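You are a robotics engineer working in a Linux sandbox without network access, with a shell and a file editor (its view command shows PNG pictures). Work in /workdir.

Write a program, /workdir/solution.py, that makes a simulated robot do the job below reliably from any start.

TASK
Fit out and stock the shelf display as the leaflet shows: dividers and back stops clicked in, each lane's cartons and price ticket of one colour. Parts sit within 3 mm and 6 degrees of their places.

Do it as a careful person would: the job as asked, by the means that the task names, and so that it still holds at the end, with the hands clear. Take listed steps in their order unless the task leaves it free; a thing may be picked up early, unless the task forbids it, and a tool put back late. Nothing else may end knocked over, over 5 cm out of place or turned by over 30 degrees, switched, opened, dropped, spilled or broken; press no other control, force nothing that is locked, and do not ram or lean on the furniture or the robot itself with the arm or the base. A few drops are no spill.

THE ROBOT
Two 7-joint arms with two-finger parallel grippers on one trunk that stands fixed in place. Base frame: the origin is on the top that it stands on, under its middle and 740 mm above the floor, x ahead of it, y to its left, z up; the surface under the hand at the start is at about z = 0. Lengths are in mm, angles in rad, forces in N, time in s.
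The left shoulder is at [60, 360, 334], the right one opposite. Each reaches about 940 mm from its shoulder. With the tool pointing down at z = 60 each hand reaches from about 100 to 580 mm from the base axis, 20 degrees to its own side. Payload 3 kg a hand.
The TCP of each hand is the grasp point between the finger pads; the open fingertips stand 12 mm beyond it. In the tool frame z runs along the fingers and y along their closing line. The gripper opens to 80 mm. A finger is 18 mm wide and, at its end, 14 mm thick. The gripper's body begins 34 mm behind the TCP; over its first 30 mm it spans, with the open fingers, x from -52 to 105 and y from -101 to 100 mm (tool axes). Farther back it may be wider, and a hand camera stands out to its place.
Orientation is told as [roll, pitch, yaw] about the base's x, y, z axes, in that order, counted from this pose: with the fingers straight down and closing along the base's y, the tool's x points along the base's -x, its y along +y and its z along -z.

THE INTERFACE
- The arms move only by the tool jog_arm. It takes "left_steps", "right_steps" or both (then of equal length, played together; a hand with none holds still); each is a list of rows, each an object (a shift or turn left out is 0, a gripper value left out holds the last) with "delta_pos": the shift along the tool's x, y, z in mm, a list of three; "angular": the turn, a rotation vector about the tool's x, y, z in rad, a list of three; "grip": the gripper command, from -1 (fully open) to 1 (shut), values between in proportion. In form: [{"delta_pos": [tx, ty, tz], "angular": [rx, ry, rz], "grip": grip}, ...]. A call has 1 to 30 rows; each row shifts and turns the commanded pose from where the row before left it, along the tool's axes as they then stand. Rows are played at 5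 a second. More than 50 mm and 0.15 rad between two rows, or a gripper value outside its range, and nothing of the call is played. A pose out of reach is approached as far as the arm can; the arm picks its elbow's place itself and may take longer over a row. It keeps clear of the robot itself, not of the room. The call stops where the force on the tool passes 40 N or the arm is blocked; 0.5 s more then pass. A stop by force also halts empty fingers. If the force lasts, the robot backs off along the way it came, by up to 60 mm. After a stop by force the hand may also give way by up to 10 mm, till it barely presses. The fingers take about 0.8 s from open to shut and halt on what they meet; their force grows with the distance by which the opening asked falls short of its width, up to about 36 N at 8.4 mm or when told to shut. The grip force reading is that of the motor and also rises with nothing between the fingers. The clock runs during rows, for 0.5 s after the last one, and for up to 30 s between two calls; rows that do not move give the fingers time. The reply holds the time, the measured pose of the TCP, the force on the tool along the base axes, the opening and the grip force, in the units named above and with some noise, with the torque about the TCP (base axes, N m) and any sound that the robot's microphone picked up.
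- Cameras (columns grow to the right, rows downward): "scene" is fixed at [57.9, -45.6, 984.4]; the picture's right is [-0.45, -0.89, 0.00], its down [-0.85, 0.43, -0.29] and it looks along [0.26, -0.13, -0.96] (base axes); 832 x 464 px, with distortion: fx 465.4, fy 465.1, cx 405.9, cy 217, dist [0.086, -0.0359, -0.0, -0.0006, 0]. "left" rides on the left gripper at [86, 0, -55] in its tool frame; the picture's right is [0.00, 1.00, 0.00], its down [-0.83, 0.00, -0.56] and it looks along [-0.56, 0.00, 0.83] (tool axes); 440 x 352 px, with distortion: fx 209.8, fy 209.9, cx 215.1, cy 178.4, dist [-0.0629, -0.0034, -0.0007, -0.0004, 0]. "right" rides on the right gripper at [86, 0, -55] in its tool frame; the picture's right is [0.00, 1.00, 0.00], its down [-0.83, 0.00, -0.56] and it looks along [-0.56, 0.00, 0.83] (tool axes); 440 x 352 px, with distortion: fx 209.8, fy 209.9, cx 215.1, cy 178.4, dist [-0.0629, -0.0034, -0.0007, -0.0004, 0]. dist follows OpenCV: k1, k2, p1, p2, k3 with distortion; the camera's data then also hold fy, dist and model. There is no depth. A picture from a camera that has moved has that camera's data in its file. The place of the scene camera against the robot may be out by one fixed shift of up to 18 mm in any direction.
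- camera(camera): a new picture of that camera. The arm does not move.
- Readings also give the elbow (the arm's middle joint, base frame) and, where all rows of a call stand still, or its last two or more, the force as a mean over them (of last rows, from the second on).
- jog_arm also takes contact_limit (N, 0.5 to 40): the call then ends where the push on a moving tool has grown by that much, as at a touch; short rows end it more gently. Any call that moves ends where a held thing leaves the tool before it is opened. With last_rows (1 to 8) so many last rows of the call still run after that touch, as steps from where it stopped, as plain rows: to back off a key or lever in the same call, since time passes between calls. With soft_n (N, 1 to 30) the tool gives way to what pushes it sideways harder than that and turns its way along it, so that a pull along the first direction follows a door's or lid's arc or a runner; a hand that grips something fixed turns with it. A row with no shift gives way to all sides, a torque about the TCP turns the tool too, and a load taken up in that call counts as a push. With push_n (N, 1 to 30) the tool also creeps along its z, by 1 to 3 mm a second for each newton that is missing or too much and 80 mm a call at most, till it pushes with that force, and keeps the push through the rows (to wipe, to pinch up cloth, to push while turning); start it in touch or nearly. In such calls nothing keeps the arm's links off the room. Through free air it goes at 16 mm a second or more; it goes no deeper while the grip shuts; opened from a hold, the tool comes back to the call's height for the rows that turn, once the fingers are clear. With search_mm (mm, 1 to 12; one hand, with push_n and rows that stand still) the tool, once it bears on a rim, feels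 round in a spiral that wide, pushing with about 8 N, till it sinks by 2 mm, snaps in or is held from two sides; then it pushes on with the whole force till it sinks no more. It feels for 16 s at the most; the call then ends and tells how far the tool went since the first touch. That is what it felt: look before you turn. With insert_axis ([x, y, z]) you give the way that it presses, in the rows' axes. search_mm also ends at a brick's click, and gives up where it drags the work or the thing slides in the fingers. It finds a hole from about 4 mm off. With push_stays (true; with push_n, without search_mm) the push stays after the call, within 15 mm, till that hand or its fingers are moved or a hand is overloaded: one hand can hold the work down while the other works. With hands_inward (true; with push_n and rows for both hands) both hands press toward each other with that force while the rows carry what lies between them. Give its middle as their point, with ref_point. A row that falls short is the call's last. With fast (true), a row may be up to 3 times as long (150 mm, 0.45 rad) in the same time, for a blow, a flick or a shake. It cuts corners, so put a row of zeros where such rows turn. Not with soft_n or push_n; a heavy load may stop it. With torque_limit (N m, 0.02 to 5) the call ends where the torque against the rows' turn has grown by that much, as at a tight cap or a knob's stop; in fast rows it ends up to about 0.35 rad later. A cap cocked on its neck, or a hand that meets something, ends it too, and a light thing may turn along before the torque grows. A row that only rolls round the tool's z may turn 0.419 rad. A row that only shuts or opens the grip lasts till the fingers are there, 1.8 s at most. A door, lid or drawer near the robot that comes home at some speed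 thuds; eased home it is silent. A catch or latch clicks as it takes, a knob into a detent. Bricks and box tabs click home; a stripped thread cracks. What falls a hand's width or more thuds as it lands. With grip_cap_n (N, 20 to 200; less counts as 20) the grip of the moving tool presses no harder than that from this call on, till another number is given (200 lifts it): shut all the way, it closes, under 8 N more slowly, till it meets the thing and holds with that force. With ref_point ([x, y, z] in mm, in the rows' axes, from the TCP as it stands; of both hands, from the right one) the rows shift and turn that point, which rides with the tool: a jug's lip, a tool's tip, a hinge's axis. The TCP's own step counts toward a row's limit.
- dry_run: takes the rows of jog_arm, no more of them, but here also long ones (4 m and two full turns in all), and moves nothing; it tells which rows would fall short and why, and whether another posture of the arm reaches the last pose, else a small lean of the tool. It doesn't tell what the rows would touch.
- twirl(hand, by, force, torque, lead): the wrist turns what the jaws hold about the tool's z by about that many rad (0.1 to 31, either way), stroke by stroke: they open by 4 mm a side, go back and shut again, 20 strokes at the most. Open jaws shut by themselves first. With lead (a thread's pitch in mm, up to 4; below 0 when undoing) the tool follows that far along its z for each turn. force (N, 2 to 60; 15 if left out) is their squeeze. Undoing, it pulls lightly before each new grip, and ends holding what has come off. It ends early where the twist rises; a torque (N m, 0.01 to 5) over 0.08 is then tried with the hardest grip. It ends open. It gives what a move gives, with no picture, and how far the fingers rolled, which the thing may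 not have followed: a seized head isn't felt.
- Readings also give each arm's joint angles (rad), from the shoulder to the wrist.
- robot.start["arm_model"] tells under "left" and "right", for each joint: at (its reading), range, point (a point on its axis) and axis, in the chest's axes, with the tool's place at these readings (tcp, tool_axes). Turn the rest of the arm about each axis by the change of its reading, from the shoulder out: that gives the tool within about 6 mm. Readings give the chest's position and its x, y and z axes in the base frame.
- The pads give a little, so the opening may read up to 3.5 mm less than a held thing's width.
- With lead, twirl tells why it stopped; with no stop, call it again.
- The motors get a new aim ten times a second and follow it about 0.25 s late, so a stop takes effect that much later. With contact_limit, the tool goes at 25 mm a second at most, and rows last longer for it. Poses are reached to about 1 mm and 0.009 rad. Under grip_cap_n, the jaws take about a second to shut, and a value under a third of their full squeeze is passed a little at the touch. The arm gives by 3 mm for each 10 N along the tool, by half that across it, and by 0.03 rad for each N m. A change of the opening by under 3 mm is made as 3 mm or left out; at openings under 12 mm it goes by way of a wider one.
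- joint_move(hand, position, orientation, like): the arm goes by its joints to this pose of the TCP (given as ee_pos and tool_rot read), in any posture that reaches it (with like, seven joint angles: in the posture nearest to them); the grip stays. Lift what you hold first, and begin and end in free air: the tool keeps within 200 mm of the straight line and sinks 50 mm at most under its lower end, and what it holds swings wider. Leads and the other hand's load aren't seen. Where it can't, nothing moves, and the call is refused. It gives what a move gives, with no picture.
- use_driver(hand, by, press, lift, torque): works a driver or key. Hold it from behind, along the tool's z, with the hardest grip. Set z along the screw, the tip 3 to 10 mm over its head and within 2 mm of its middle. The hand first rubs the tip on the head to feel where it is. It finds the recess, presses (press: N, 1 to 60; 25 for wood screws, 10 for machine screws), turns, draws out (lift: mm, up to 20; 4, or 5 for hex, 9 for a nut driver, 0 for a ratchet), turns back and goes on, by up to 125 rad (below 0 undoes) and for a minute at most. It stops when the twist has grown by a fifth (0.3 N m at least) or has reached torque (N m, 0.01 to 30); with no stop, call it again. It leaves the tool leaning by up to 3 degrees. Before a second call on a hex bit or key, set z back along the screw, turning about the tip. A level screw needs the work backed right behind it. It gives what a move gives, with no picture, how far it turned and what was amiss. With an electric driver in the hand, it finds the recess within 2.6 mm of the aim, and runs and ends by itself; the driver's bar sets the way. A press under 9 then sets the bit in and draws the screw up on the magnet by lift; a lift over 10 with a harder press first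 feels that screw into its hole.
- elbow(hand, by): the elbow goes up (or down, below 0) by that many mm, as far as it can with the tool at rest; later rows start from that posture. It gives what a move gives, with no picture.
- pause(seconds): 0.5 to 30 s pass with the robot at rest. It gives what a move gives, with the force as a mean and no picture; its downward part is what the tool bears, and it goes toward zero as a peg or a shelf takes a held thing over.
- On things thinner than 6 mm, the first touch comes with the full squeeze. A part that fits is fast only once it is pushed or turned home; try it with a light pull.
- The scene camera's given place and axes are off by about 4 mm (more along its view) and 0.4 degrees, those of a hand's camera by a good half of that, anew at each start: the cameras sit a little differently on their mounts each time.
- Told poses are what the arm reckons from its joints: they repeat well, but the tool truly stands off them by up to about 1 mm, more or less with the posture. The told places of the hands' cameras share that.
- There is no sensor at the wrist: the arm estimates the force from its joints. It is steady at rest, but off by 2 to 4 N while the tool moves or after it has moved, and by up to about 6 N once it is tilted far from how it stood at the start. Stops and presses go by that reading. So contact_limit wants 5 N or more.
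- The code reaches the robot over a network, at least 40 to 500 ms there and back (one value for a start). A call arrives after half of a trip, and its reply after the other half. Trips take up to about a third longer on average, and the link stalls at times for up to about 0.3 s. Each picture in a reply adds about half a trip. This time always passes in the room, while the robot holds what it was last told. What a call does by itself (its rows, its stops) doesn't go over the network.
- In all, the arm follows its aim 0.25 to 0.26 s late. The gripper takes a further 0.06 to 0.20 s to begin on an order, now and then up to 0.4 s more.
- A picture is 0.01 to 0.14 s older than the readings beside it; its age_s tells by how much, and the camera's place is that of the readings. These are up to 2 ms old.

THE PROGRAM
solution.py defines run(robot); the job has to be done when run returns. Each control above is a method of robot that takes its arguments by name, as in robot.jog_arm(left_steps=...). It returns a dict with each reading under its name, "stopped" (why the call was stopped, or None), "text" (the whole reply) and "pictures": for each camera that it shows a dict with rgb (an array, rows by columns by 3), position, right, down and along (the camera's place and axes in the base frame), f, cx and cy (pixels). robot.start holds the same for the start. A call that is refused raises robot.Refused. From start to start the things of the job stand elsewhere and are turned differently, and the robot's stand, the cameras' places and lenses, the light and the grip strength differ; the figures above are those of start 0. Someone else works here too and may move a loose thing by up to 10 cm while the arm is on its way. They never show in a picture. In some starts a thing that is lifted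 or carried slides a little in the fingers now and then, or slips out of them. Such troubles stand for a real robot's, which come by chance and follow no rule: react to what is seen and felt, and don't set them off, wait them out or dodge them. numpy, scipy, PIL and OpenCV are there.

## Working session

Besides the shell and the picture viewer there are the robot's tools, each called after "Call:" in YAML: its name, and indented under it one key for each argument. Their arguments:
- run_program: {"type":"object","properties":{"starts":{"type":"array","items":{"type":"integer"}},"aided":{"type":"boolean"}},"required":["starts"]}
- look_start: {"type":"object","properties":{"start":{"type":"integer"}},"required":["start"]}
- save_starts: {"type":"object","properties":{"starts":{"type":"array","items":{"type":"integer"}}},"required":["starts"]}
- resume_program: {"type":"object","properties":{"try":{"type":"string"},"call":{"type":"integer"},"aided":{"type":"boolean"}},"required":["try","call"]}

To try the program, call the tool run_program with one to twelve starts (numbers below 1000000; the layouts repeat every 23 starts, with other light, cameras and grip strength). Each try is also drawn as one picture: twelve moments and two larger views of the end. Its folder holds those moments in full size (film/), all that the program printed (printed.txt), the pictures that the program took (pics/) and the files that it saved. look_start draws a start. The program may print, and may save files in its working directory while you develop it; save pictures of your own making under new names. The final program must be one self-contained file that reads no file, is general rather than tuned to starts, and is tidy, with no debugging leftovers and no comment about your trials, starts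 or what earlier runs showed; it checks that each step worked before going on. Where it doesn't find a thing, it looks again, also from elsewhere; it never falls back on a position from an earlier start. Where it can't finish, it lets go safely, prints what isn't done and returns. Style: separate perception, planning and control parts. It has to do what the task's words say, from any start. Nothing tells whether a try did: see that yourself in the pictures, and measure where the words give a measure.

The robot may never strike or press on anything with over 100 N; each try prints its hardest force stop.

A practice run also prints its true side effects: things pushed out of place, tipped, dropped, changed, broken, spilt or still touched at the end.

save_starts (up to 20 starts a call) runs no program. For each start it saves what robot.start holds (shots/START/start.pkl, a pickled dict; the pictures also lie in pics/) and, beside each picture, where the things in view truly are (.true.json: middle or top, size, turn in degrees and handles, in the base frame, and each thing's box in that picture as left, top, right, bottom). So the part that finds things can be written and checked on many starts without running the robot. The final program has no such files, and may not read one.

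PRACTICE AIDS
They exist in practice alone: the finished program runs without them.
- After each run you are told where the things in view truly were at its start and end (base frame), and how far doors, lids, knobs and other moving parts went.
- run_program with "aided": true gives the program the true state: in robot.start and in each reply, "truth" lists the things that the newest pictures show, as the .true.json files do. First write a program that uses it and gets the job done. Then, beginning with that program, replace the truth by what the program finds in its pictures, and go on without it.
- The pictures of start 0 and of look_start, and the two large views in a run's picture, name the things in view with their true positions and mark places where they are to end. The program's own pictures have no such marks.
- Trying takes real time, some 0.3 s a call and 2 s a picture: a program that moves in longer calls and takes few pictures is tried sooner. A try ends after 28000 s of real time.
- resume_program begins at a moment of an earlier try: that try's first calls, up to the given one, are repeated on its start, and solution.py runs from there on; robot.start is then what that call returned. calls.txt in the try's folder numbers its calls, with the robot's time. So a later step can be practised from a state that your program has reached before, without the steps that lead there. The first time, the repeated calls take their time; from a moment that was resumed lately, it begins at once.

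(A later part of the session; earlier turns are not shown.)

```bash
cd /workdir && python3 dev/calls.py 32 7 270 277 | cut -c1-220; python3 dev/calls.py 32 21 464 471 | cut -c1-220; cat src/g_tasks.py
```

```text
270 jog r [ 108.3 -551.5  220.4] [ 1.  1. -1.] 0.0   
271 jog r [ 108.4 -551.    75.5] [3. 0. 1.] 0.0   
272 jog r [ 108.7 -551.1   55.3] [1. 0. 2.] 0.0   
273 jog r [ 109.5 -551.1   45.8] [ 1. -2.  1.] 0.0  stopped in row 6 (right hand): touch 
274 jog r [ 130.3 -572.9   44.7] [ 2.  1. -0.] 0.0   
275 jog r [ 130.2 -572.9   49.1] [2. 0. 0.] 0.0   
276 jog r [ 129.6 -572.3  220.8] [ 2.  1. -2.] 0.0   
277 jog r [ 129.6 -572.3  220.7] [ 2.  1. -2.] 79.6   
464 jog l [ 254.  -248.5  200.3] [ 1. -0. -2.] 0.0   
465 jog l [ 254.3 -248.3   53.6] [-2. -1. -2.] 0.0   
466 jog l [ 254.  -248.4   34.4] [ 1. -2.  1.] 0.0   
467 jog l [ 253.8 -247.9   26.4] [-1.  0.  1.] 0.0  stopped in row 7 (left hand): touch 
468 jog l [ 224.3 -248.1   24.2] [-0. -2. -0.] 0.0   
469 jog l [ 224.6 -248.    28.9] [ 1. -1.  0.] 0.0   
470 jog l [ 224.2 -248.1  199.9] [-0. -1. -0.] 0.0   
471 jog l [ 224.3 -248.1  199.7] [-0. -1. -0.] 79.9   


# =============================================================================
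# PLANNING: what to do next
# =============================================================================

SHORT_DRAG, WIDEST_TURN = 43.0, 0.35  # a board stays well within 5 cm and 30 degrees of how it stood, if it can
WORTH_A_DRAG = 15.0
MOST_MOVES = 8  # of one part, before it is no longer moved just to get it into the open
FRICTION_LEVER = 0.71  # the mean lever of a plate's friction on the bench, as a share of half its diagonal
BRINK = Boxes.spanning((-1000, BENCH_FRONT + 40, -2500, 2500, 0, 100))
# The room that the palm needs round the base and round a ticket, and that which the base's cartons take from it.
ROOM_ROUND_BASE = Boxes.spanning((-202, 202, -25, 45, 84, 150), (-170, 170, -120, 120, 84, 150))
ROOM_ROUND_TICKET = Boxes.spanning((-103, 103, -25, 25, 0, 150))
STOCK = Boxes.spanning((-91, 91, -57, 15, 0, 150))


def next_carry(place, seats):
    """The next carry toward filling the seats: for the first seat that can be served, with the handiest part.

    What has fallen onto the base is taken off it first."""
    for part in place.riders(BASE):
        if not is_upright(part.pose) and (carry := carry_away(place, part)):
            return carry
    for seat in seats:
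        best = None
        for part in place.candidates(seat):
            best = route(place, part, seat, best.cost if best else np.inf) or best
        if best:
            return best
    for seat in seats:
        for part in place.candidates(seat):
            points = [part.middle(), apply(place.base @ seat.pose, part.kind.middle)]
            if carry := clearing_carry(place, part, points, functools.partial(route, seat=seat)):
                return carry
    return None


def way_to_leave(place, hold):
    """A station and an access for a part as it is now held: its target if possible, else anywhere safe."""
    part, target, grasp = hold.part, hold.target, hold.true_grasp()

    def planned():
        where = place.boards[target.board] @ target.on_board if target.board else target.where
        return [Station(place, part, where @ like, 0.0, target.seat, target.rim) for like in part.kind.likenesses
                if hold.tries < 4 and is_vacant(place, part, where)]

    def laid_down():
        poses = [pose(turn=rot_z(yaw) @ TOOL_DOWN) @ hold.pose for yaw in np.arange(8) * np.pi / 4]
        return [Station(place, part, shifted(where, (*spot, -part.kind.boxes.at(where).corners()[..., 2].min())))
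                for spot in bench_spots(place, part, 3) for where in poses]

    def trial(station):
        _, (access,) = yield from accesses(station.cost, [(station, hold.hand, grasp, False)])
        yield station, access

    for stations in (planned, lambda: resting_stations(place, part) if hold.tries < 7 else [], laid_down):
        found = cheapest(map(trial, stations()), OUT_OF_REACH_COST)
        if found:
            return found
    return None


def carry_away(place, part, points=()):
    """A carry that puts a part down in the open as it is, well away from these points."""
    source, spots = Station(place, part, part.pose), bench_stations(place, part, part.pose, 4, points)
    return (best_carry(place, source, spots, 8.0) or best_carry(place, source, spots, more=rough_grasps(part))
            if part.moves < MOST_MOVES else None)


def rescue(place, seats):
    """A carry that gets a needed part out of a spot from which it has no way to its seat."""
    needed = (part for seat in seats for part in place.candidates(seat)
              if any(best_access(end, False) for end in seat_stations(place, part, seat)))
    for part in dict.fromkeys(needed):
        for plan in (functools.partial(carry_away, points=[part.middle()]), raking):
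            if carry := plan(place, part) or clearing_carry(place, part, [part.middle()], plan):
                return carry
    return None


def raking(place, part):
    """A carry that draws a lying part along, with the fingertips on its top, to where it can be gripped."""
    around, lifted, ends = place.room()[1:] + place.things([part]) + FOOT_ROOM + BRINK, shifted(part.pose, Z), []
    room = min(part.kind.boxes.at(lifted).gap(around), 3.0) - 0.5
    for heading in np.arange(16) * np.pi / 8 if part.moves < MOST_MOVES and not is_upright(part.pose) else ():
        for length in (30, 60, 90, 130):
            shift = length * rot_z(heading) @ X
            if Boxes.joined(map(part.kind.boxes.at, spaced([lifted, shifted(lifted, shift)], 10))).gap(around) < room:
                break
            end = Station(place, part, shifted(part.pose, shift))
            if access := best_access(end, True, 7.0):
                end.cost = access.cost + length / 100
                ends.append(end)
    return best_carry(place, Station(place, part, part.pose), ends, more=touches(part))


def clearing_carry(place, part, points, plan):
    """A carry that takes a loose part away from these points, so that a plan for another part can be found."""
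    def distance(other):
        return min(np.linalg.norm(other.middle() - point) for point in points)

    near = sorted((other for other in place.parts if other is not part and other.is_loose() and distance(other) < 190),
                  key=distance)
    if near and plan(place.without(near), part):
        culprits = (other for other in near if plan(place.without([other]), part))
        for other in itertools.chain(culprits, near):
            if carry := carry_away(place, other, points):
                return carry
    return None


def crampedness(place, board, where):
    """By how many mm the work on a board at this pose would lack room: at an arm's foot, or for the hand's palm."""
    def near_foot(spot, needed):
        return max(needed - min(np.linalg.norm(spot[:2, 3] - SHOULDER[hand][:2]) for hand in HANDS), 0)

    def hemmed_in(room, around):
        return 2 * max(8 - room.gap(around), 0)

    if board is BASE:
        seats = [near_foot(where @ seat.pose, 230 if seat.pose[1, 3] < -30 else 205) for seat in place.open_seats(SEATS)]
        around = LEAFLET_BOXES.at(place.leaflet) + TRUNK
        return np.linalg.norm(seats) + hemmed_in(ROOM_ROUND_BASE.at(where), around)
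    spots = [where @ inverse(place.boards[board]) @ part.pose for part in place.fixtures(board) if part.kind is TICKET]
    return np.linalg.norm([near_foot(spot, 180) + hemmed_in(ROOM_ROUND_TICKET.at(spot), STOCK.at(place.base))
                           for spot in spots])


def drawback(place, board, where):
    """What speaks against a pose of a board: lack of room, and how far it is from where it stood."""
    distance, angle = apart(place.homes[board], where)
    if distance > board.leeway or angle > WIDEST_TURN:
        return np.inf
    return crampedness(place, board, where) + 20 * angle + 0.5 * max(distance - SHORT_DRAG, 0)


def dragged(board, where, point, shift, steps=10):
    """The poses that a board slides through when one of its points is drawn along a straight line."""
    poses, radius = [where], FRICTION_LEVER * np.linalg.norm(board.plate.half[0, :2])
    for _ in range(steps):
        lever = poses[-1][:3, :3] @ (point - board.plate.middle[0]) * (1, 1, 0)
        turn = np.cross(lever, shift / steps) / (radius ** 2 + lever @ lever)
        poses.append(moved(poses[-1], np.concatenate([shift / steps, turn]), apply(poses[-1], point)))
    return poses


def drag_options(place, board, limit):
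    """Ways to slide a board that leave it less cramped, the best first: a grip, the poses, and the parts in the way."""
    start, riders = place.boards[board], place.riders(board)
    loose = [part for part in place.parts if not place.board_under(part.middle())]
    around = place.room()[1:] + place.things([board] + riders + loose)
    room = min(board.plate.at(start).gap(around), 6.0) - 0.5
    grips = [Station(place, Part(kind, kind.colours[0], start @ spot), start @ spot) for kind, spot in board.handles]
    options = []
    for grip in (grip for grip in grips if best_access(grip, True, 7.0)):
        for heading, length in itertools.product(np.arange(24) * np.pi / 12, range(13, int(board.leeway) + 20, 7)):
            poses = dragged(board, start, grip.on_board[:3, 3], length * rot_z(heading) @ X)
            cost = drawback(place, board, poses[-1]) + 0.1 * length
            swept = Boxes.joined(board.plate.at(where) for where in poses[2::2])
            if cost < limit and swept.gap(around) > room:
                blockers = [part for part in loose if swept.gap(part.boxes()) < 8]
                options.append((cost + WORTH_A_DRAG * len(blockers), grip, poses, blockers))
    return [option[1:] for option in sorted(options, key=lambda option: option[0]) if option[0] < limit]


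def boxes_in_a_ticket(place, board):
    """Whether a ticket on this board will be hard to take once the cartons stand on the base."""
    later = place.without([part for part in place.parts if part.kind is not TICKET])
    later.parts += [Part(CARTON, seat.colour(place.lanes), place.base @ seat.pose, seat) for seat in SEATS if seat.kind is CARTON]
    return any(part.kind is TICKET and not best_access(Station(later, part, part.pose), True, 5.0)
               for part in place.fixtures(board))


def drags(place, board, gain):
    """Carries that slide a board so as to gain this much, or that first clear its way, each with its outcome."""
    for grip, poses, blockers in drag_options(place, board, drawback(place, board, place.boards[board]) - gain)[:40]:
        after = place.without(blockers).after_move(board, poses[-1])
        carry = best_carry(place, grip, [Station(after, grip.part, poses[-1] @ grip.on_board)], 12.0)
        if carry and not blockers:
            yield replace(carry, slide=poses), after
        elif carry and (carry := carry_away(place, blockers[0], apply(poses[-1], board.plate.corners()[0]))):
            yield carry, after


def early_drag(place):
    """A carry toward getting a cramped board into the open while it can still be gripped; None if none is called for."""
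    cramped = (board for board, where in place.boards.items() if crampedness(place, board, where) > WORTH_A_DRAG
               and (board is BASE or boxes_in_a_ticket(place, board)))
    return next((carry for board in cramped for carry, _ in drags(place, board, WORTH_A_DRAG)), None)


def freeing_drag(place, seats):
    """A carry toward sliding a board to where one of the seats can be served."""
    cramped = (board for board, where in place.boards.items() if crampedness(place, board, where) > 0)
    return next((carry for board in cramped for carry, after in itertools.islice(drags(place, board, -WORTH_A_DRAG), 5)
                 if any(route(after, part, seat) for seat in seats for part in after.candidates(seat))), None)
```

```bash
cd /workdir && cat src/g_grasps.py
```

```text
# =============================================================================
# PLANNING: grasps, and how a hand gets to a part or to its place
# =============================================================================

HEADROOM = 32.0  # how far a travelling hand or load stays above the parts
TAKING_PLAY = 2.5  # the least room between an open finger and a part that is to be taken
OUT_OF_REACH_COST = 20.0
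TIP_ROOM = 0.7  # between the fingertips and what a flat part lies on
NUDGE = 1.2  # how far an opening finger may push a part in the next lane
# Ways up from a grasp: the heading from the line away from the shoulder, the length along it, and the tool's outward lean.
SLANTS = [(0, 0, 0), (0, 70, 0), (0, 60, -0.35), (0, 70, 0.35), (0, 100, -0.6), (0, 130, 0.6), (np.pi, 70, 0),
          *[(turn, length, lean) for length, lean in ((70, 0), (70, -0.4), (140, 0)) for turn in (1.3, -1.3)]]


@dataclass(eq=False)
class Grasp:
    """The tool's pose in a part's frame, the part's width there, and its `span` if it stands askew between the pads.

    Only a firm grasp puts a part into its seat."""
    tool: np.ndarray
    width: float
    span: float
    cost: float
    firm: bool


def pinches(kind, axis, width, tips, leans, cost=0.0, toward=-Z, skew=0.0, firm=True):
    """Grasps with the fingertips at these points, leaning about their closing line by some degrees from a direction.

    Those that leave the pads too little to hold, or bring the palm against the part, are left out."""
    found = []
    for tip, lean, closing in itertools.product(tips, np.radians(leans), (axis, -axis)):
        along = rot_of(lean * axis) @ toward
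        axes = np.column_stack([np.cross(closing, along), closing, along])
        tool = pose(np.array(tip) - FINGER_REACH * along, axes)
        pads = [apply(tool, PAD_POINTS + side * (width / 2 - 0.5) * Y) for side in (-1, 1)]
        held = min((kind.boxes.distance(pad).min(1) < 0).sum() for pad in pads)
        if held >= 15 and PALM.at(tool).gap(kind.boxes) > 2:
            tool = pose(turn=rot_z(skew)) @ tool
            span = 2 * np.abs(kind.boxes.at(inverse(tool)).corners()[..., 1]).max() if skew else width
            found.append(Grasp(tool, width, span, cost + abs(lean) + 25 / held, firm))
    return found


def both_ways(*values):
    return sorted({side * value for value in values for side in (-1, 1)}, key=abs)


def flat_pinches(kind, axis, width, spot, normal):
    """Grasps of a flat part's edges, for when it lies on either face."""
    depth = kind.size @ normal / 2 - TIP_ROOM
    return [grasp for side in (-1, 1) for grasp in
            pinches(kind, axis, width, [spot - side * depth * normal], [0], toward=-side * normal, firm=False)]


def divider_grasps(kind):
    leans = both_ways(0, 15, 30, 40)
    return (pinches(kind, X, 7, [(0, 9, 31)], leans) + pinches(kind, X, 7, [(0, 28, 33), (0, -14, 27)], leans, 0.6)
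            + pinches(kind, X, 7, [(0, 58, 34), (0, -45, 20)], both_ways(0, 10, 25), 1.0, firm=False)
            + flat_pinches(kind, Z, 50, np.array([0, 55, 25]), X))


def stop_grasps(kind):
    return (pinches(kind, Y, 4, [(0, -15, 42)], both_ways(0, 15, 30, 45))
            + pinches(kind, Y, 4, [(x, -15, 46) for x in (-9, 0, 9)], both_ways(0, 15, 30), 0.8)
            + pinches(kind, X, 36, [(0, y, 50) for y in (-20, -15, -10)], both_ways(0, 20), 1.0, firm=False)
            + pinches(kind, X, 36, [(0, y, 3) for y in (-4, 4, 9)], both_ways(0, 15, 30), toward=-Y, firm=False)
            + pinches(kind, X, 36, [(0, -9.3, 7.7)], [45], 1.0, toward=-Y, firm=False)
            + pinches(kind, X, 36, [(0, -2, 9)], (50, 30, 10, -10, -30), toward=Y, firm=False)
            + pinches(kind, Z, 6, [(x, 5, 3) for x in (-12.5, 12.5)], both_ways(0, 15), 0.8, toward=-Y, firm=False)
            + [grasp for side in (-1, 1) for axis, width, y, z in ((Z, 6, 7, 3), (Y, 4, -15, 48)) for grasp in
               pinches(kind, axis, width, [(6 * side, y, z)], both_ways(0, 15), toward=-side * X, firm=False)])


def fence_grasps(kind):
    leans = both_ways(0, 8, 15, 30, 45)
    return (pinches(kind, Y, 3, [(0, 0, 21), (0, 0, 27)], leans)
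            + pinches(kind, Y, 3, [(x, 0, 25) for x in (-13, 13)], leans, 0.6)
            + pinches(kind, X, 44, [(0, 0, 24)], leans)
            + pinches(kind, X, 44, [(0, y, 30) for y in (-5, 0, 5)], leans, 0.4)
            + flat_pinches(kind, X, 44, np.array([0, 0, 10]), Y))


def carton_grasps(kind):
    leans = both_ways(0, 8, 15, 30, 45, 60)
    return (pinches(kind, X, 50, [(0, 0, 54)], leans) + pinches(kind, X, 50, [(0, 0, 61)], leans, 0.2)
            + pinches(kind, X, 50, [(0, 0, 67)], leans, 0.6) + pinches(kind, X, 50, [(0, 0, 72.7)], leans, 1.0)
            + pinches(kind, X, 50, [(0, y, z) for y, z in ((-8, 68), (8, 68), (-9, 75), (9, 75))], leans, 1.2)
            + pinches(kind, Y, 34, [(0, 0, 62)], leans, 0.2) + pinches(kind, Y, 34, [(0, 0, 69)], leans, 0.8)
            + pinches(kind, Y, 34, [(x, 0, 64) for x in (-15, 15)], leans, 0.7))


def ticket_grasps(kind):
    leans = both_ways(0, 4, 8, 14, 22, 30, 40, 50, 58)
    return (pinches(kind, X, 48, [(0, 0, 16), (0, 0, 22)], leans)
            + pinches(kind, X, 48, [(0, y, z) for y in (-4, 4) for z in (17, 22)], leans, 0.5)
            + pinches(kind, Y, 3, [(0, 0, 16)], both_ways(0, 15, 30))
            + flat_pinches(kind, X, 48, np.array([0, 0, 6]), Y))


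def clip_grasps(kind):
    return pinches(kind, Y, 10, [(0, 0, 1.5)], [0]) + pinches(kind, X, 26, [(0, 0, 1.5)], [0], 0.3)


GRASPS = {DIVIDER: divider_grasps(DIVIDER), STOP: stop_grasps(STOP), FENCE: fence_grasps(FENCE),
          CARTON: carton_grasps(CARTON), TICKET: ticket_grasps(TICKET),
          HEADER: pinches(HEADER, Y, 4, [(0, 0, 106)], both_ways(0, 15, 30)),
          **{kind: pinches(kind, Y, kind.size[1], [(0, 0, max(1.5, kind.size[2] - 14))], [0]) for kind, _ in BASE.handles},
          **{kind: clip_grasps(kind) for kind, _ in TRAY.handles}}


def rough_grasps(part):
    """Grasps that go by how a part happens to lie; they serve to get it out of a tight spot."""
    kind, down, found = part.kind, -part.pose[2, :3], []
    points = np.vstack([kind.skin[0], *kind.boxes.corners()]) - kind.middle
    for axis, width in zip(np.eye(3), kind.size):
        if width < FULL_OPENING - 10 and abs(axis @ down) < 0.85:
            toward = unit(down - (axis @ down) * axis)
            across = np.cross(axis, toward)
            bottom, reach = (points @ toward).max(), (points @ across).max()
            for share in both_ways(0, 0.4, 0.8):
                top = (points @ toward)[np.abs(points @ across - share * reach) < 9].min(initial=bottom)
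                depths = {min(top + depth, bottom - floor - TIP_ROOM) for depth in (6, 11, 17, 26) for floor in (0, BOARD)}
                tips = [kind.middle + depth * toward + share * reach * across for depth in depths]
                found += pinches(kind, axis, width, tips, both_ways(0, 20, 40, 55), 1 + abs(share), toward, firm=False)
    return found + (skew_grasps(kind) if kind is CARTON and is_upright(part.pose) else [])


@functools.cache
def skew_grasps(kind):
    """Grasps of a standing block that turn it square between the pads, or hold it by two opposite corners."""
    skews = [(X, 50, both_ways(0.17, 0.35)), (Y, 34, both_ways(0.17, 0.35, 0.52, 0.7, np.arctan2(50, 34)))]
    return [grasp for axis, width, turns in skews for skew in turns for lean in both_ways(15, 30, 45, 60)
            for depth in (0, 8) for grasp in
            pinches(kind, axis, width, [z * Z + depth * np.sign(lean) * np.cross(Z, axis) for z in (50, 58)], [lean],
                    2.5 + abs(skew), skew=skew, firm=False)]


def touches(part):
    """Grasps of no width, in which the shut fingers bear on a part's top: on its middle, or toward one of its ends."""
    points, found = apply(part.pose, part.kind.skin[0]), []
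    top = points[points[:, 2] > points[:, 2].max() - 1]
    length = part.pose[:3, part.kind.size.argmax()] * part.kind.size.max()
    for share, yaw, lean in itertools.product(both_ways(0, 0.3), np.arange(12) * np.pi / 6, both_ways(0, 0.45, 0.9)):
        spot = top[np.linalg.norm(top - top.mean(0) - share * length, axis=1).argmin()]
        tips = pose(spot + 9 * np.sin(abs(lean)) * Z, rot_z(yaw) @ rot_y(lean) @ TOOL_DOWN)
        found.append(Grasp(inverse(part.pose) @ tips @ pose(-FINGER_REACH * Z), 0, 0, abs(lean) + 4 * abs(share), False))
    return found


@dataclass
class Access:
    """How a hand gets down to a grasp: tool poses from over the `height` on, and postures for the first of them."""
    hand: str
    grasp: Grasp
    opening: float
    height: float
    tools: list
    joints: np.ndarray
    costs: np.ndarray

    @property
    def cost(self):
        return self.costs[0]


class Station:
    """A pose at which a part can be taken or left, with what stands round it.

    `rim` is the height of the socket or clip there, and `cost` that of the part's further way."""

    def __init__(self, place, part, where, cost=0.0, seat=None, rim=0.0):
        self.part, self.where, self.cost, self.seat, self.rim = part, where, cost, seat, rim
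        self.board = place.board_under(apply(where, part.kind.middle))
        self.on_board = inverse(place.boards[self.board]) @ where if self.board else None
        self.room = place.room()
        self.fine = self.room + place.things([part]) + FOOT_ROOM
        beside = [other for other in place.parts if other.seat and other.kind is part.kind and not part.kind.clicks]
        self.snug = (self.room + place.things([part] + beside) + FOOT_ROOM
                     + Boxes.joined(other.boxes() for other in beside).grown(-NUDGE * X))
        self.coarse = self.room + place.things([part], fine=False)
        self.spaces = {hand: Space(hand, self.coarse, PARKED) for hand in HANDS}
        self.failures = Counter(hand for hand, spot in place.out_of_reach if np.linalg.norm(spot - where[:3, 3]) < 20)
        self.finger_room = functools.cache(self._finger_room)
        self.postures = functools.cache(self._postures)
        self.access = functools.cache(self._access)

    def _finger_room(self, grasp):
        """The widest useful opening that fits there, and what the tightness costs."""
        tool = self.where @ grasp.tool
        palm_room = PALM.at(tool).gap(self.fine) if tool[2, 2] < -0.45 else 0
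        if palm_room > 2:
            tool = tool if grasp.firm else shifted(tool, Z)
            for play, room in ((7, 1.5), (5, 1.5), (3.5, 1.5), (TAKING_PLAY, 1), (1.6, 0), (1.2, 0)):
                opening = min(grasp.span + 2 * play, FULL_OPENING)
                nudges = play < 1.5
                if finger_boxes(opening).at(tool).gap(self.snug if nudges else self.fine) > room:
                    return opening, 1.0 / play + nudges + 1.5 * np.exp(-palm_room / 4)
        return 0.0, np.inf

    def _postures(self, hand, grasp):
        return self.spaces[hand].rated_postures([self.where @ grasp.tool], near_work=True)

    def least_cost(self, hand, grasp, taking):
        """A cost that the access with this hand and grasp will not fall below."""
        opening, tightness = self.finger_room(grasp) if grasp.firm or not self.seat else (0.0, np.inf)
        if opening < grasp.span + 2 * TAKING_PLAY * taking:
            return np.inf
        return tightness + self.postures(hand, grasp)[1].min(initial=np.inf) + OUT_OF_REACH_COST * self.failures[hand]

    def _ways_up(self, hand, grasp, opening):
        """Chains of tool poses: straight up, or else slanting off, as near the arm's own foot or at full stretch."""
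        tool = self.where @ grasp.tool
        body = hand_boxes(opening) + self.part.kind.boxes.at(inverse(grasp.tool))
        outward = unit((tool[:3, 3] - SHOULDER[hand]) * (1, 1, 0))
        for (turn, length, lean), height in itertools.product(SLANTS, (TALLEST_PART, TALLEST_LOOSE)):
            top = moved(tool, np.concatenate([length * rot_z(turn) @ outward, lean * np.cross(Z, outward)]))
            top = shifted(top, (height + HEADROOM - body.at(top).corners()[..., 2].min()) * Z)
            lows = [[shifted(tool, low * Z)] for low in (35, 55, 85) if low < top[2, 3] - tool[2, 3]]
            detour = 0.003 * length + abs(lean) + 0.8 * (height < TALLEST_PART)
            yield height, [[tool, *low, top] for low in (lows if length else [[]])], detour

    def _is_free(self, tools, grasp, opening):
        load = self.part.kind.boxes.at(inverse(grasp.tool))
        for tool in spaced(tools, 15)[1:]:
            aside = np.linalg.norm(tool[:2, 3] - tools[0][:2, 3]) > 1
            if (PALM.at(tool).gap(self.fine) < 2 + 3 * aside
                    or finger_boxes(opening).at(tool).gap(self.snug) < 4 * aside
                    or load.at(tool).gap(self.coarse if aside else self.room) < 1 + 5 * aside):
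                return False
        return hand_boxes(opening).at(tools[-1]).gap(self.fine) > 15

    def _access(self, hand, grasp):
        opening, tightness = self.finger_room(grasp)
        start, least = self.postures(hand, grasp)
        found, extra = [], tightness + OUT_OF_REACH_COST * self.failures[hand]
        for height, chains, detour in self._ways_up(hand, grasp, opening):
            for tools in chains:
                joints, costs = self.spaces[hand].rated_postures(spaced(tools, 50), near_work=True, start=start[:30:2])
                if not len(joints):
                    break
                if self._is_free(tools, grasp, opening):
                    found.append(Access(hand, grasp, opening, height, tools[::-1], joints, costs + extra + detour))
                    break
            if found and (found[-1].cost < least[0] + extra + 1.2 or len(found) > 2):
                break
        return min(found, key=lambda access: access.cost, default=None)
```

```bash
cd /workdir && cat src/g_routes.py
```

```text
# =============================================================================
# PLANNING: from where a part is to its place, by way of regrasps if need be
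# =============================================================================

USUAL_COST = 1.3  # of an access
REGRASP_COST = 4.0
MISHAP_COST = 2.0
STAND_OFF = 70.0  # how far a hand stands back from the other before and after a handover


@dataclass
class Handover:
    """Where a part is passed on in the air, with the postures of the giving hand and of the one that stands off."""
    where: np.ndarray
    giver: np.ndarray
    taker: np.ndarray
    cost: float


@dataclass
class Carry:
    """A part's way from one station to another: in one grasp, from hand to hand, or as the handle of a sliding board."""
    cost: float
    source: Station
    take: Access
    target: Station
    leave: Access
    handover: Handover = None
    slide: list = None


@dataclass
class Hold:
    """A part in a hand: its pose in the tool's frame, the grasp in which it was taken, and where it is to go."""
    part: Part
    hand: str
    pose: np.ndarray
    grasp: Grasp
    target: Station
    tries: int = 0
    misses: int = 0

    def has_slid(self):
        return apart(inverse(self.pose), self.grasp.tool)[0] > 3.0

    def boxes(self):
        return self.part.kind.boxes.at(self.pose)

    def true_grasp(self):
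        return replace(self.grasp, tool=inverse(self.pose))


def cheapest(trials, limit=np.inf):
    """Each trial yields rising costs and at last its plan; the cheapest goes on, and those far on are favoured."""
    queue = [(0.0, 0, k, trial) for k, trial in enumerate(trials)]
    while queue:
        _, stage, k, trial = heapq.heappop(queue)
        found = next(trial, np.inf)
        if not isinstance(found, float):
            return found
        if found < limit:
            heapq.heappush(queue, (found - 0.25 * stage, stage + 1, k, trial))
    return None


def accesses(cost, ends):
    """A trial of the accesses (station, hand, grasp, taking), quick checks first; returns the cost and the accesses."""
    costs, found = [USUAL_COST] * len(ends), []
    yield cost + sum(costs)
    for k, (station, hand, grasp, taking) in enumerate(ends):
        costs[k] = float(station.least_cost(hand, grasp, taking))
        yield cost + sum(costs)
    for k, (station, hand, grasp, _) in enumerate(ends):
        found.append(station.access(hand, grasp))
        costs[k] = float(found[-1].cost) if found[-1] else np.inf
        yield cost + sum(costs)
    return cost + sum(costs), found


def mishap_cost(part, hand, grasp):
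    """What has gone wrong with a part counts against that hand, and most against grasps like the one that it used."""
    return float(sum(MISHAP_COST * count * (0.3 + 0.7 * (apart(grasp.tool, used.tool)[1] < 0.3))
                     for (side, used), count in part.mishaps.items() if side == hand and count))


def direct_trial(source, target, hand, grasp, backward):
    order = -1 if backward else 1
    ends = [(source, hand, grasp, True), (target, hand, grasp, False)]
    cost = grasp.cost + target.cost + mishap_cost(source.part, hand, grasp)
    cost, found = yield from accesses(cost, ends[::order])
    take, leave = found[::order]
    yield Carry(cost, source, take, target, leave)


def backed(tool, distance):
    return tool @ pose(-distance * Z)


@functools.cache
def handover_room(given, taken):
    """The least gap between two hands that pass a part on in these grasps."""
    giver, taker = (hand_boxes(grasp.width + 14) for grasp in (given, taken))
    return min(min(giver.at(given.tool).gap(taker.at(backed(taken.tool, back))),
                   giver.at(backed(given.tool, back)).gap(taker.at(taken.tool))) for back in (0, 15, 35, STAND_OFF))


def find_handover(place, kind, hand, given, taken):
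    """A handover from `hand` to the other, low over the bench, with both tools slanting down toward the part."""
    obstacles = place.room(TALLEST_PART)
    ahead, toward = given.tool[:3, 2], taken.tool[:3, 2]
    across = unit(ahead - toward) * (1 if hand == "right" else -1)
    up = -unit(ahead + toward)
    level = np.array([np.cross(across, up), across, up])
    hands = Boxes.joined(hand_boxes(grasp.width + 14).at(grasp.tool) for grasp in (given, taken)) + kind.boxes
    found = []
    for (x, y), yaw, tilt in itertools.product(((400, 0), (400, -120), (330, -50)), (0, 0.5, -0.5), (0, 0.4, -0.4)):
        where = pose((x, y, 0), rot_z(yaw) @ rot_y(tilt) @ level)
        where = shifted(where, (TALLEST_PART + HEADROOM + 10 - hands.at(where).corners()[..., 2].min()) * Z)
        giving, taking = where @ given.tool, where @ taken.tool
        if hands.at(where).gap(obstacles) < 25:
            continue
        givers, first = Space(hand, obstacles, PARKED).rated_postures([backed(giving, STAND_OFF), giving], margin=15)
        if len(givers):
            takers, second = Space(other_hand(hand), obstacles, givers[0]).rated_postures(
                spaced([taking, backed(taking, STAND_OFF)], 35), near_work=True, margin=15)
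            if len(takers):
                found.append(Handover(where, givers[0], takers[0], first[0] + second[0]))
                if found[-1].cost < 2:
                    break
    return min(found, key=lambda handover: handover.cost, default=None)


def passed_trial(place, source, target, hand, given, taken):
    ends = [(source, hand, given, True), (target, other_hand(hand), taken, False)]
    cost = REGRASP_COST + given.cost + taken.cost + target.cost + mishap_cost(source.part, hand, given)
    cost, (take, leave) = yield from accesses(cost + 1.0, ends)
    handover = handover_room(given, taken) > 6 and find_handover(place, source.part.kind, hand, given, taken)
    if handover:
        yield cost + handover.cost / 2 - 1.0
        yield Carry(cost + handover.cost / 2 - 1.0, source, take, target, leave, handover)


def best_carry(place, source, targets, limit=np.inf, backward=False, more=()):
    """The cheapest carry to any of the targets. A part that lies may go from hand to hand, which sets it upright."""
    grasps = [grasp for grasp in (*GRASPS[source.part.kind], *more) if (source.where @ grasp.tool)[2, 2] < -0.45]
    trials = [direct_trial(source, target, hand, grasp, backward) for target in targets for grasp in grasps
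              for hand in HANDS]
    if not is_upright(source.where):
        upright = [grasp for grasp in GRASPS[source.part.kind] if grasp.firm and grasp.cost < 1.2]
        trials += [passed_trial(place, source, target, hand, given, taken) for target in targets for given in grasps
                   for taken in upright if is_upright(target.where) and given.tool[:3, 2] @ taken.tool[:3, 2] < 0.3
                   for hand in HANDS]
    return cheapest(trials, limit)


def best_access(station, taking, limit=np.inf, more=()):
    def trial(hand, grasp):
        _, (access,) = yield from accesses(grasp.cost, [(station, hand, grasp, taking)])
        yield access

    return cheapest((trial(hand, grasp) for grasp in (*GRASPS[station.part.kind], *more) for hand in HANDS), limit)


def is_vacant(place, part, where):
    """Whether no other loose part stands where this one would."""
    others = Boxes.joined(other.boxes() for other in place.parts if other is not part and not other.seat)
    return part.kind.boxes.at(where).gap(others) > 0


def seat_stations(place, part, seat):
    return [Station(place, part, place.base @ seat.pose @ like, 0.3 * k, seat, part.kind.rim)
            for k, like in enumerate(part.kind.likenesses) if is_vacant(place, part, place.base @ seat.pose)]


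def bench_spots(place, part, count, away=()):
    """Free spots on the bench with the most room round them, preferring those that both hands reach."""
    spots = grid_of(np.arange(160, place.ahead - 110, 15.0), np.arange(place.right + 120, place.left(), 15.0), [8.0])
    around = place.room()[1:] + place.things([part], fine=False) + FOOT_ROOM
    room = around.distance(spots).min(-1) - part.kind.size[:2].max() / 2
    reach = np.array([np.linalg.norm((spots - SHOULDER[hand])[:, :2], axis=1) for hand in HANDS])
    awkward = (np.maximum(reach - 680, 0) + np.maximum(290 - reach, 0)).clip(0, 150).sum(0)
    merit = np.where(room > 20, np.minimum(room, 70) - 0.3 * awkward, -np.inf)
    for point in away:
        merit[np.linalg.norm((spots - point)[:, :2], axis=1) < 170] = -np.inf
    found = []
    while len(found) < count and merit.max(initial=-np.inf) > -np.inf:
        found.append(spots[merit.argmax(), :2])
        merit[np.linalg.norm(spots[:, :2] - found[-1], axis=1) < 100] = -np.inf
    return found


def bench_stations(place, part, rest, count, away=()):
    """Spots on the bench for a part that is tilted as in the pose `rest`."""
    rest = shifted(rest, -np.append(apply(rest, part.kind.middle)[:2], part.kind.boxes.at(rest).corners()[..., 2].min()))
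    return [Station(place, part, flat_pose(*spot, yaw) @ rest) for spot in bench_spots(place, part, count, away)
            for yaw in np.arange(0, 2 * np.pi / (len(part.kind.likenesses) if is_upright(rest) else 1), np.pi / 4)]


def resting_stations(place, part):
    """Where a part can wait between two carries."""
    kind = part.kind
    lying = [] if is_upright(part.pose) else bench_stations(place, part, kind.rest_of(part.pose), 4)
    if kind in (CARTON, STOP):
        return lying + bench_stations(place, part, np.eye(4), 4)
    clips = [Station(place, part, where @ stand @ like, 1.0, rim=CLIP_HEIGHT) for board, where in place.boards.items()
             for held, stand in board.stands if held.size[:2].min() == kind.size[:2].min() for like in kind.likenesses]
    slots = [Station(place, part, place.base @ seat.pose @ like, rim=TICKET.rim) for seat in place.open_seats(SEATS)
             if kind in (FENCE, TICKET) and seat.kind is TICKET for like in kind.likenesses]
    return lying + [station for station in clips + slots if is_vacant(place, part, station.where)
                    and (part not in place.parts or misplacement(kind, station.where, part.pose)[0] > 10)]


def waypoints(place, part, targets, limit=np.inf):
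    """Ever more resting stations from which a part gets on to the targets: in one carry, then in two."""
    waiting, ends = resting_stations(place, part), list(targets)
    for _ in range(2):
        onward = [(rest, best_carry(place, rest, ends, limit - REGRASP_COST - 2, backward=True)) for rest in waiting]
        waiting = [rest for rest, carry in onward if not carry]
        for rest, carry in onward:
            if carry:
                rest.cost += REGRASP_COST + carry.cost
                ends.append(rest)
        yield ends[len(targets):]


def route(place, part, seat, limit=np.inf):
    """The first carry of a part's cheapest way to its seat, with the cost of the whole way; None if there is none."""
    source, targets = Station(place, part, part.pose), seat_stations(place, part, seat)
    best = best_carry(place, source, targets, limit)
    limit = best.cost if best else limit
    more = [] if best or is_upright(part.pose) else rough_grasps(part)
    if limit > REGRASP_COST + 5 and best_access(source, True, more=more) and any(best_access(end, False) for end in targets):
        for rests in waypoints(place, part, targets, limit):
            best = best_carry(place, source, rests, limit) or more and best_carry(place, source, rests, limit, more=more) or best
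            if best:
                break
    return best
```

```bash
cd /workdir && cat dev/p29.py | head -40; cat dev/why.py; cat dev/mcrake.py; ls runs | tail -12; ls runs/032_start7
```

```text
def run(robot):
    job=Job(robot); job.survey()
    rig=job.rig
    for h in HANDS: job.arms.rise(h,330)
    job.arms.park('right')
    out={}
    for yaw in (-np.pi/2,0.0):
        T=pose((200,40,260),rot_z(yaw)@TOOL_DOWN)
        q,c=job.arms.space('left').rated_postures([T,shifted(T,(-40,0,-130))],near_work=True)
        job.arms.go('left',q[-1] if False else job.arms.space('left').rated_postures([T])[0][0])
        for x,y in ([(x,y) for x in (115,140,160,175,185,195) for y in (0,40,55,65,75,85)] if yaw else [(x,y) for x in (70,90,100,110,120) for y in (0,120,140,155)]):
            here=rig.aim['left']; top=pose((x,y,130),here[:3,:3])
            tools=[here,pose((x,y,260),here[:3,:3])]+[shifted(top,-4*k*Z) for k in range(29)]
            r=robot.dry_run(left_steps=rows_along(tools)); out[yaw,x,y]=r['text']
    _pk.dump(out,open('dry.pkl','wb'))
import collections
def why(W,p,where=None,seat=None,hands=HANDS,taking=True,top=6,grasps=None):
    s=Station(W,p,p.pose if where is None else where,seat=seat); rows=[]; cnt=collections.Counter()
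    for g in grasps or GRASPS[p.kind]:
        T=s.where@g.tool
        if T[2,2]>-.45 or (seat and not g.firm): continue
        pal=PALM.at(T); gaps=[pal.gap(b) for b in (s.room,W.things([p]),FOOT_ROOM)]
        fg=finger_boxes(g.width+(5 if taking else 2.4)).at(T).gap(s.fine if taking else s.snug)
        for h in hands:
            Q=postures(h,T,144); Q=Q[np.abs(Q[:,2])<1.6]; sp=s.spaces[h]
            ok=min(gaps)>2 and fg>taking
            if not len(Q): cnt[h,'noik',ok]+=1; continue
            c=sp.clearance(Q,True); k=c.argmax(); q=Q[k]
            pl=sphere_places(h,q); outer=(sp.link>=2)&(sp.link<7)
            rm=(sp.obstacles.distance(pl[outer])-sp.keep_off[outer]); i,j=np.unravel_index(rm.argmin(),rm.shape)
            acc=ok and s.least_cost(h,g,taking)<np.inf and s.access(h,g)
            cnt[h,'ACC' if acc else 'noway' if c[k]>8 and ok else 'arm' if c[k]<=8 else 'hand',ok]+=1
            rows.append((min(min(gaps)-2,fg-taking,c[k]-8)+100*bool(acc),f"{h[0]} w{g.width} tip{apply(g.tool,(0,0,12)).round(0)} z{g.tool[:3,2].round(2)} x{T[:2,0].round(1)} palm room/things/foot {np.round(gaps)} fing {fg:.1f} arm {c[k]:.0f} (L{sp.link[outer][i]} box{j} {rm.min():.0f}) q{q.round(1)} {acc and round(acc.cost,1)}"))
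    print(P(s.where),{f'{k[0][0]}:{k[1]}{"" if k[2] else "-"}':v for k,v in cnt.items()})
    for r in sorted(rows,key=lambda r:-r[0])[:top]: print('  %.0f'%r[0],r[1])
def near(W,xy,kind): return min((p for p in W.parts if p.kind is kind),key=lambda p:np.linalg.norm(p.pose[:2,3]-xy))
def built(n,steps,more=0):
    W=layout(n)
    for k in range(steps+1):
        while d:=early_drag(W):
            if d.slide: W.move(d.source.board,d.slide[-1])
            else: d.source.part.pose=d.target.where
        W=filled(W,STEPS[k][:more if k==steps else 9])
    return W
def whyseat(W,seat,**k):
    p=W.candidates(seat)[0]; why(W,p,W.base@seat.pose,seat,taking=False,**k)
a=sys_argv=__import__('sys').argv[:]; __import__('sys').argv[1:]=[]
exec(open('/workdir/dev/mcdrop.py').read())
import re
for l in open(f'/tmp/m{a[1]}.txt'):
    m=re.match(r'(\d+) (\d+) (carton|back stop)',l)
    if not m: continue
    n,k=int(m[1]),int(m[2]); W,p,seat=sample(n,KINDS[m[3]],np.random.default_rng(100*n+k)); t=time.time()
    c=rescue(W,[seat]); print(l.strip()[:70],'| %.0fs'%(time.time()-t),c and (c.take.grasp.width,c.take.hand,round(float(c.cost),1),(c.target.where-c.source.where)[:2,3].round(),round(c.take.grasp.cost,1)),flush=True)
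031_start7
031_start8
032_start12
032_start14
032_start15
032_start16
032_start19
032_start20
032_start21
032_start5
032_start7
032_start8
calls.txt
film
film.png
log.pkl
pics
printed.txt
shots.pkl
solution.py
states.pkl
trace.txt
```

```bash
cd /workdir && cat > /tmp/a.py <<'E'
exec(open('/workdir/dev/load.py').read())
ims=[]
R=Run((32,7)); 
for c in R.calls(262,279)[-3:]: ims.append(draw(R.view(c),sc=1.2,text=c))
W=R.place(334); print(W.right,W.ahead)
R=Run((32,21));
for c in [463,472]+R.calls(520,533)[-1:]: ims.append(draw(R.view(c),sc=1.2,text=c))
save(ims,3)
E
python3 /tmp/a.py
```

```text
-692.0 744.0
```

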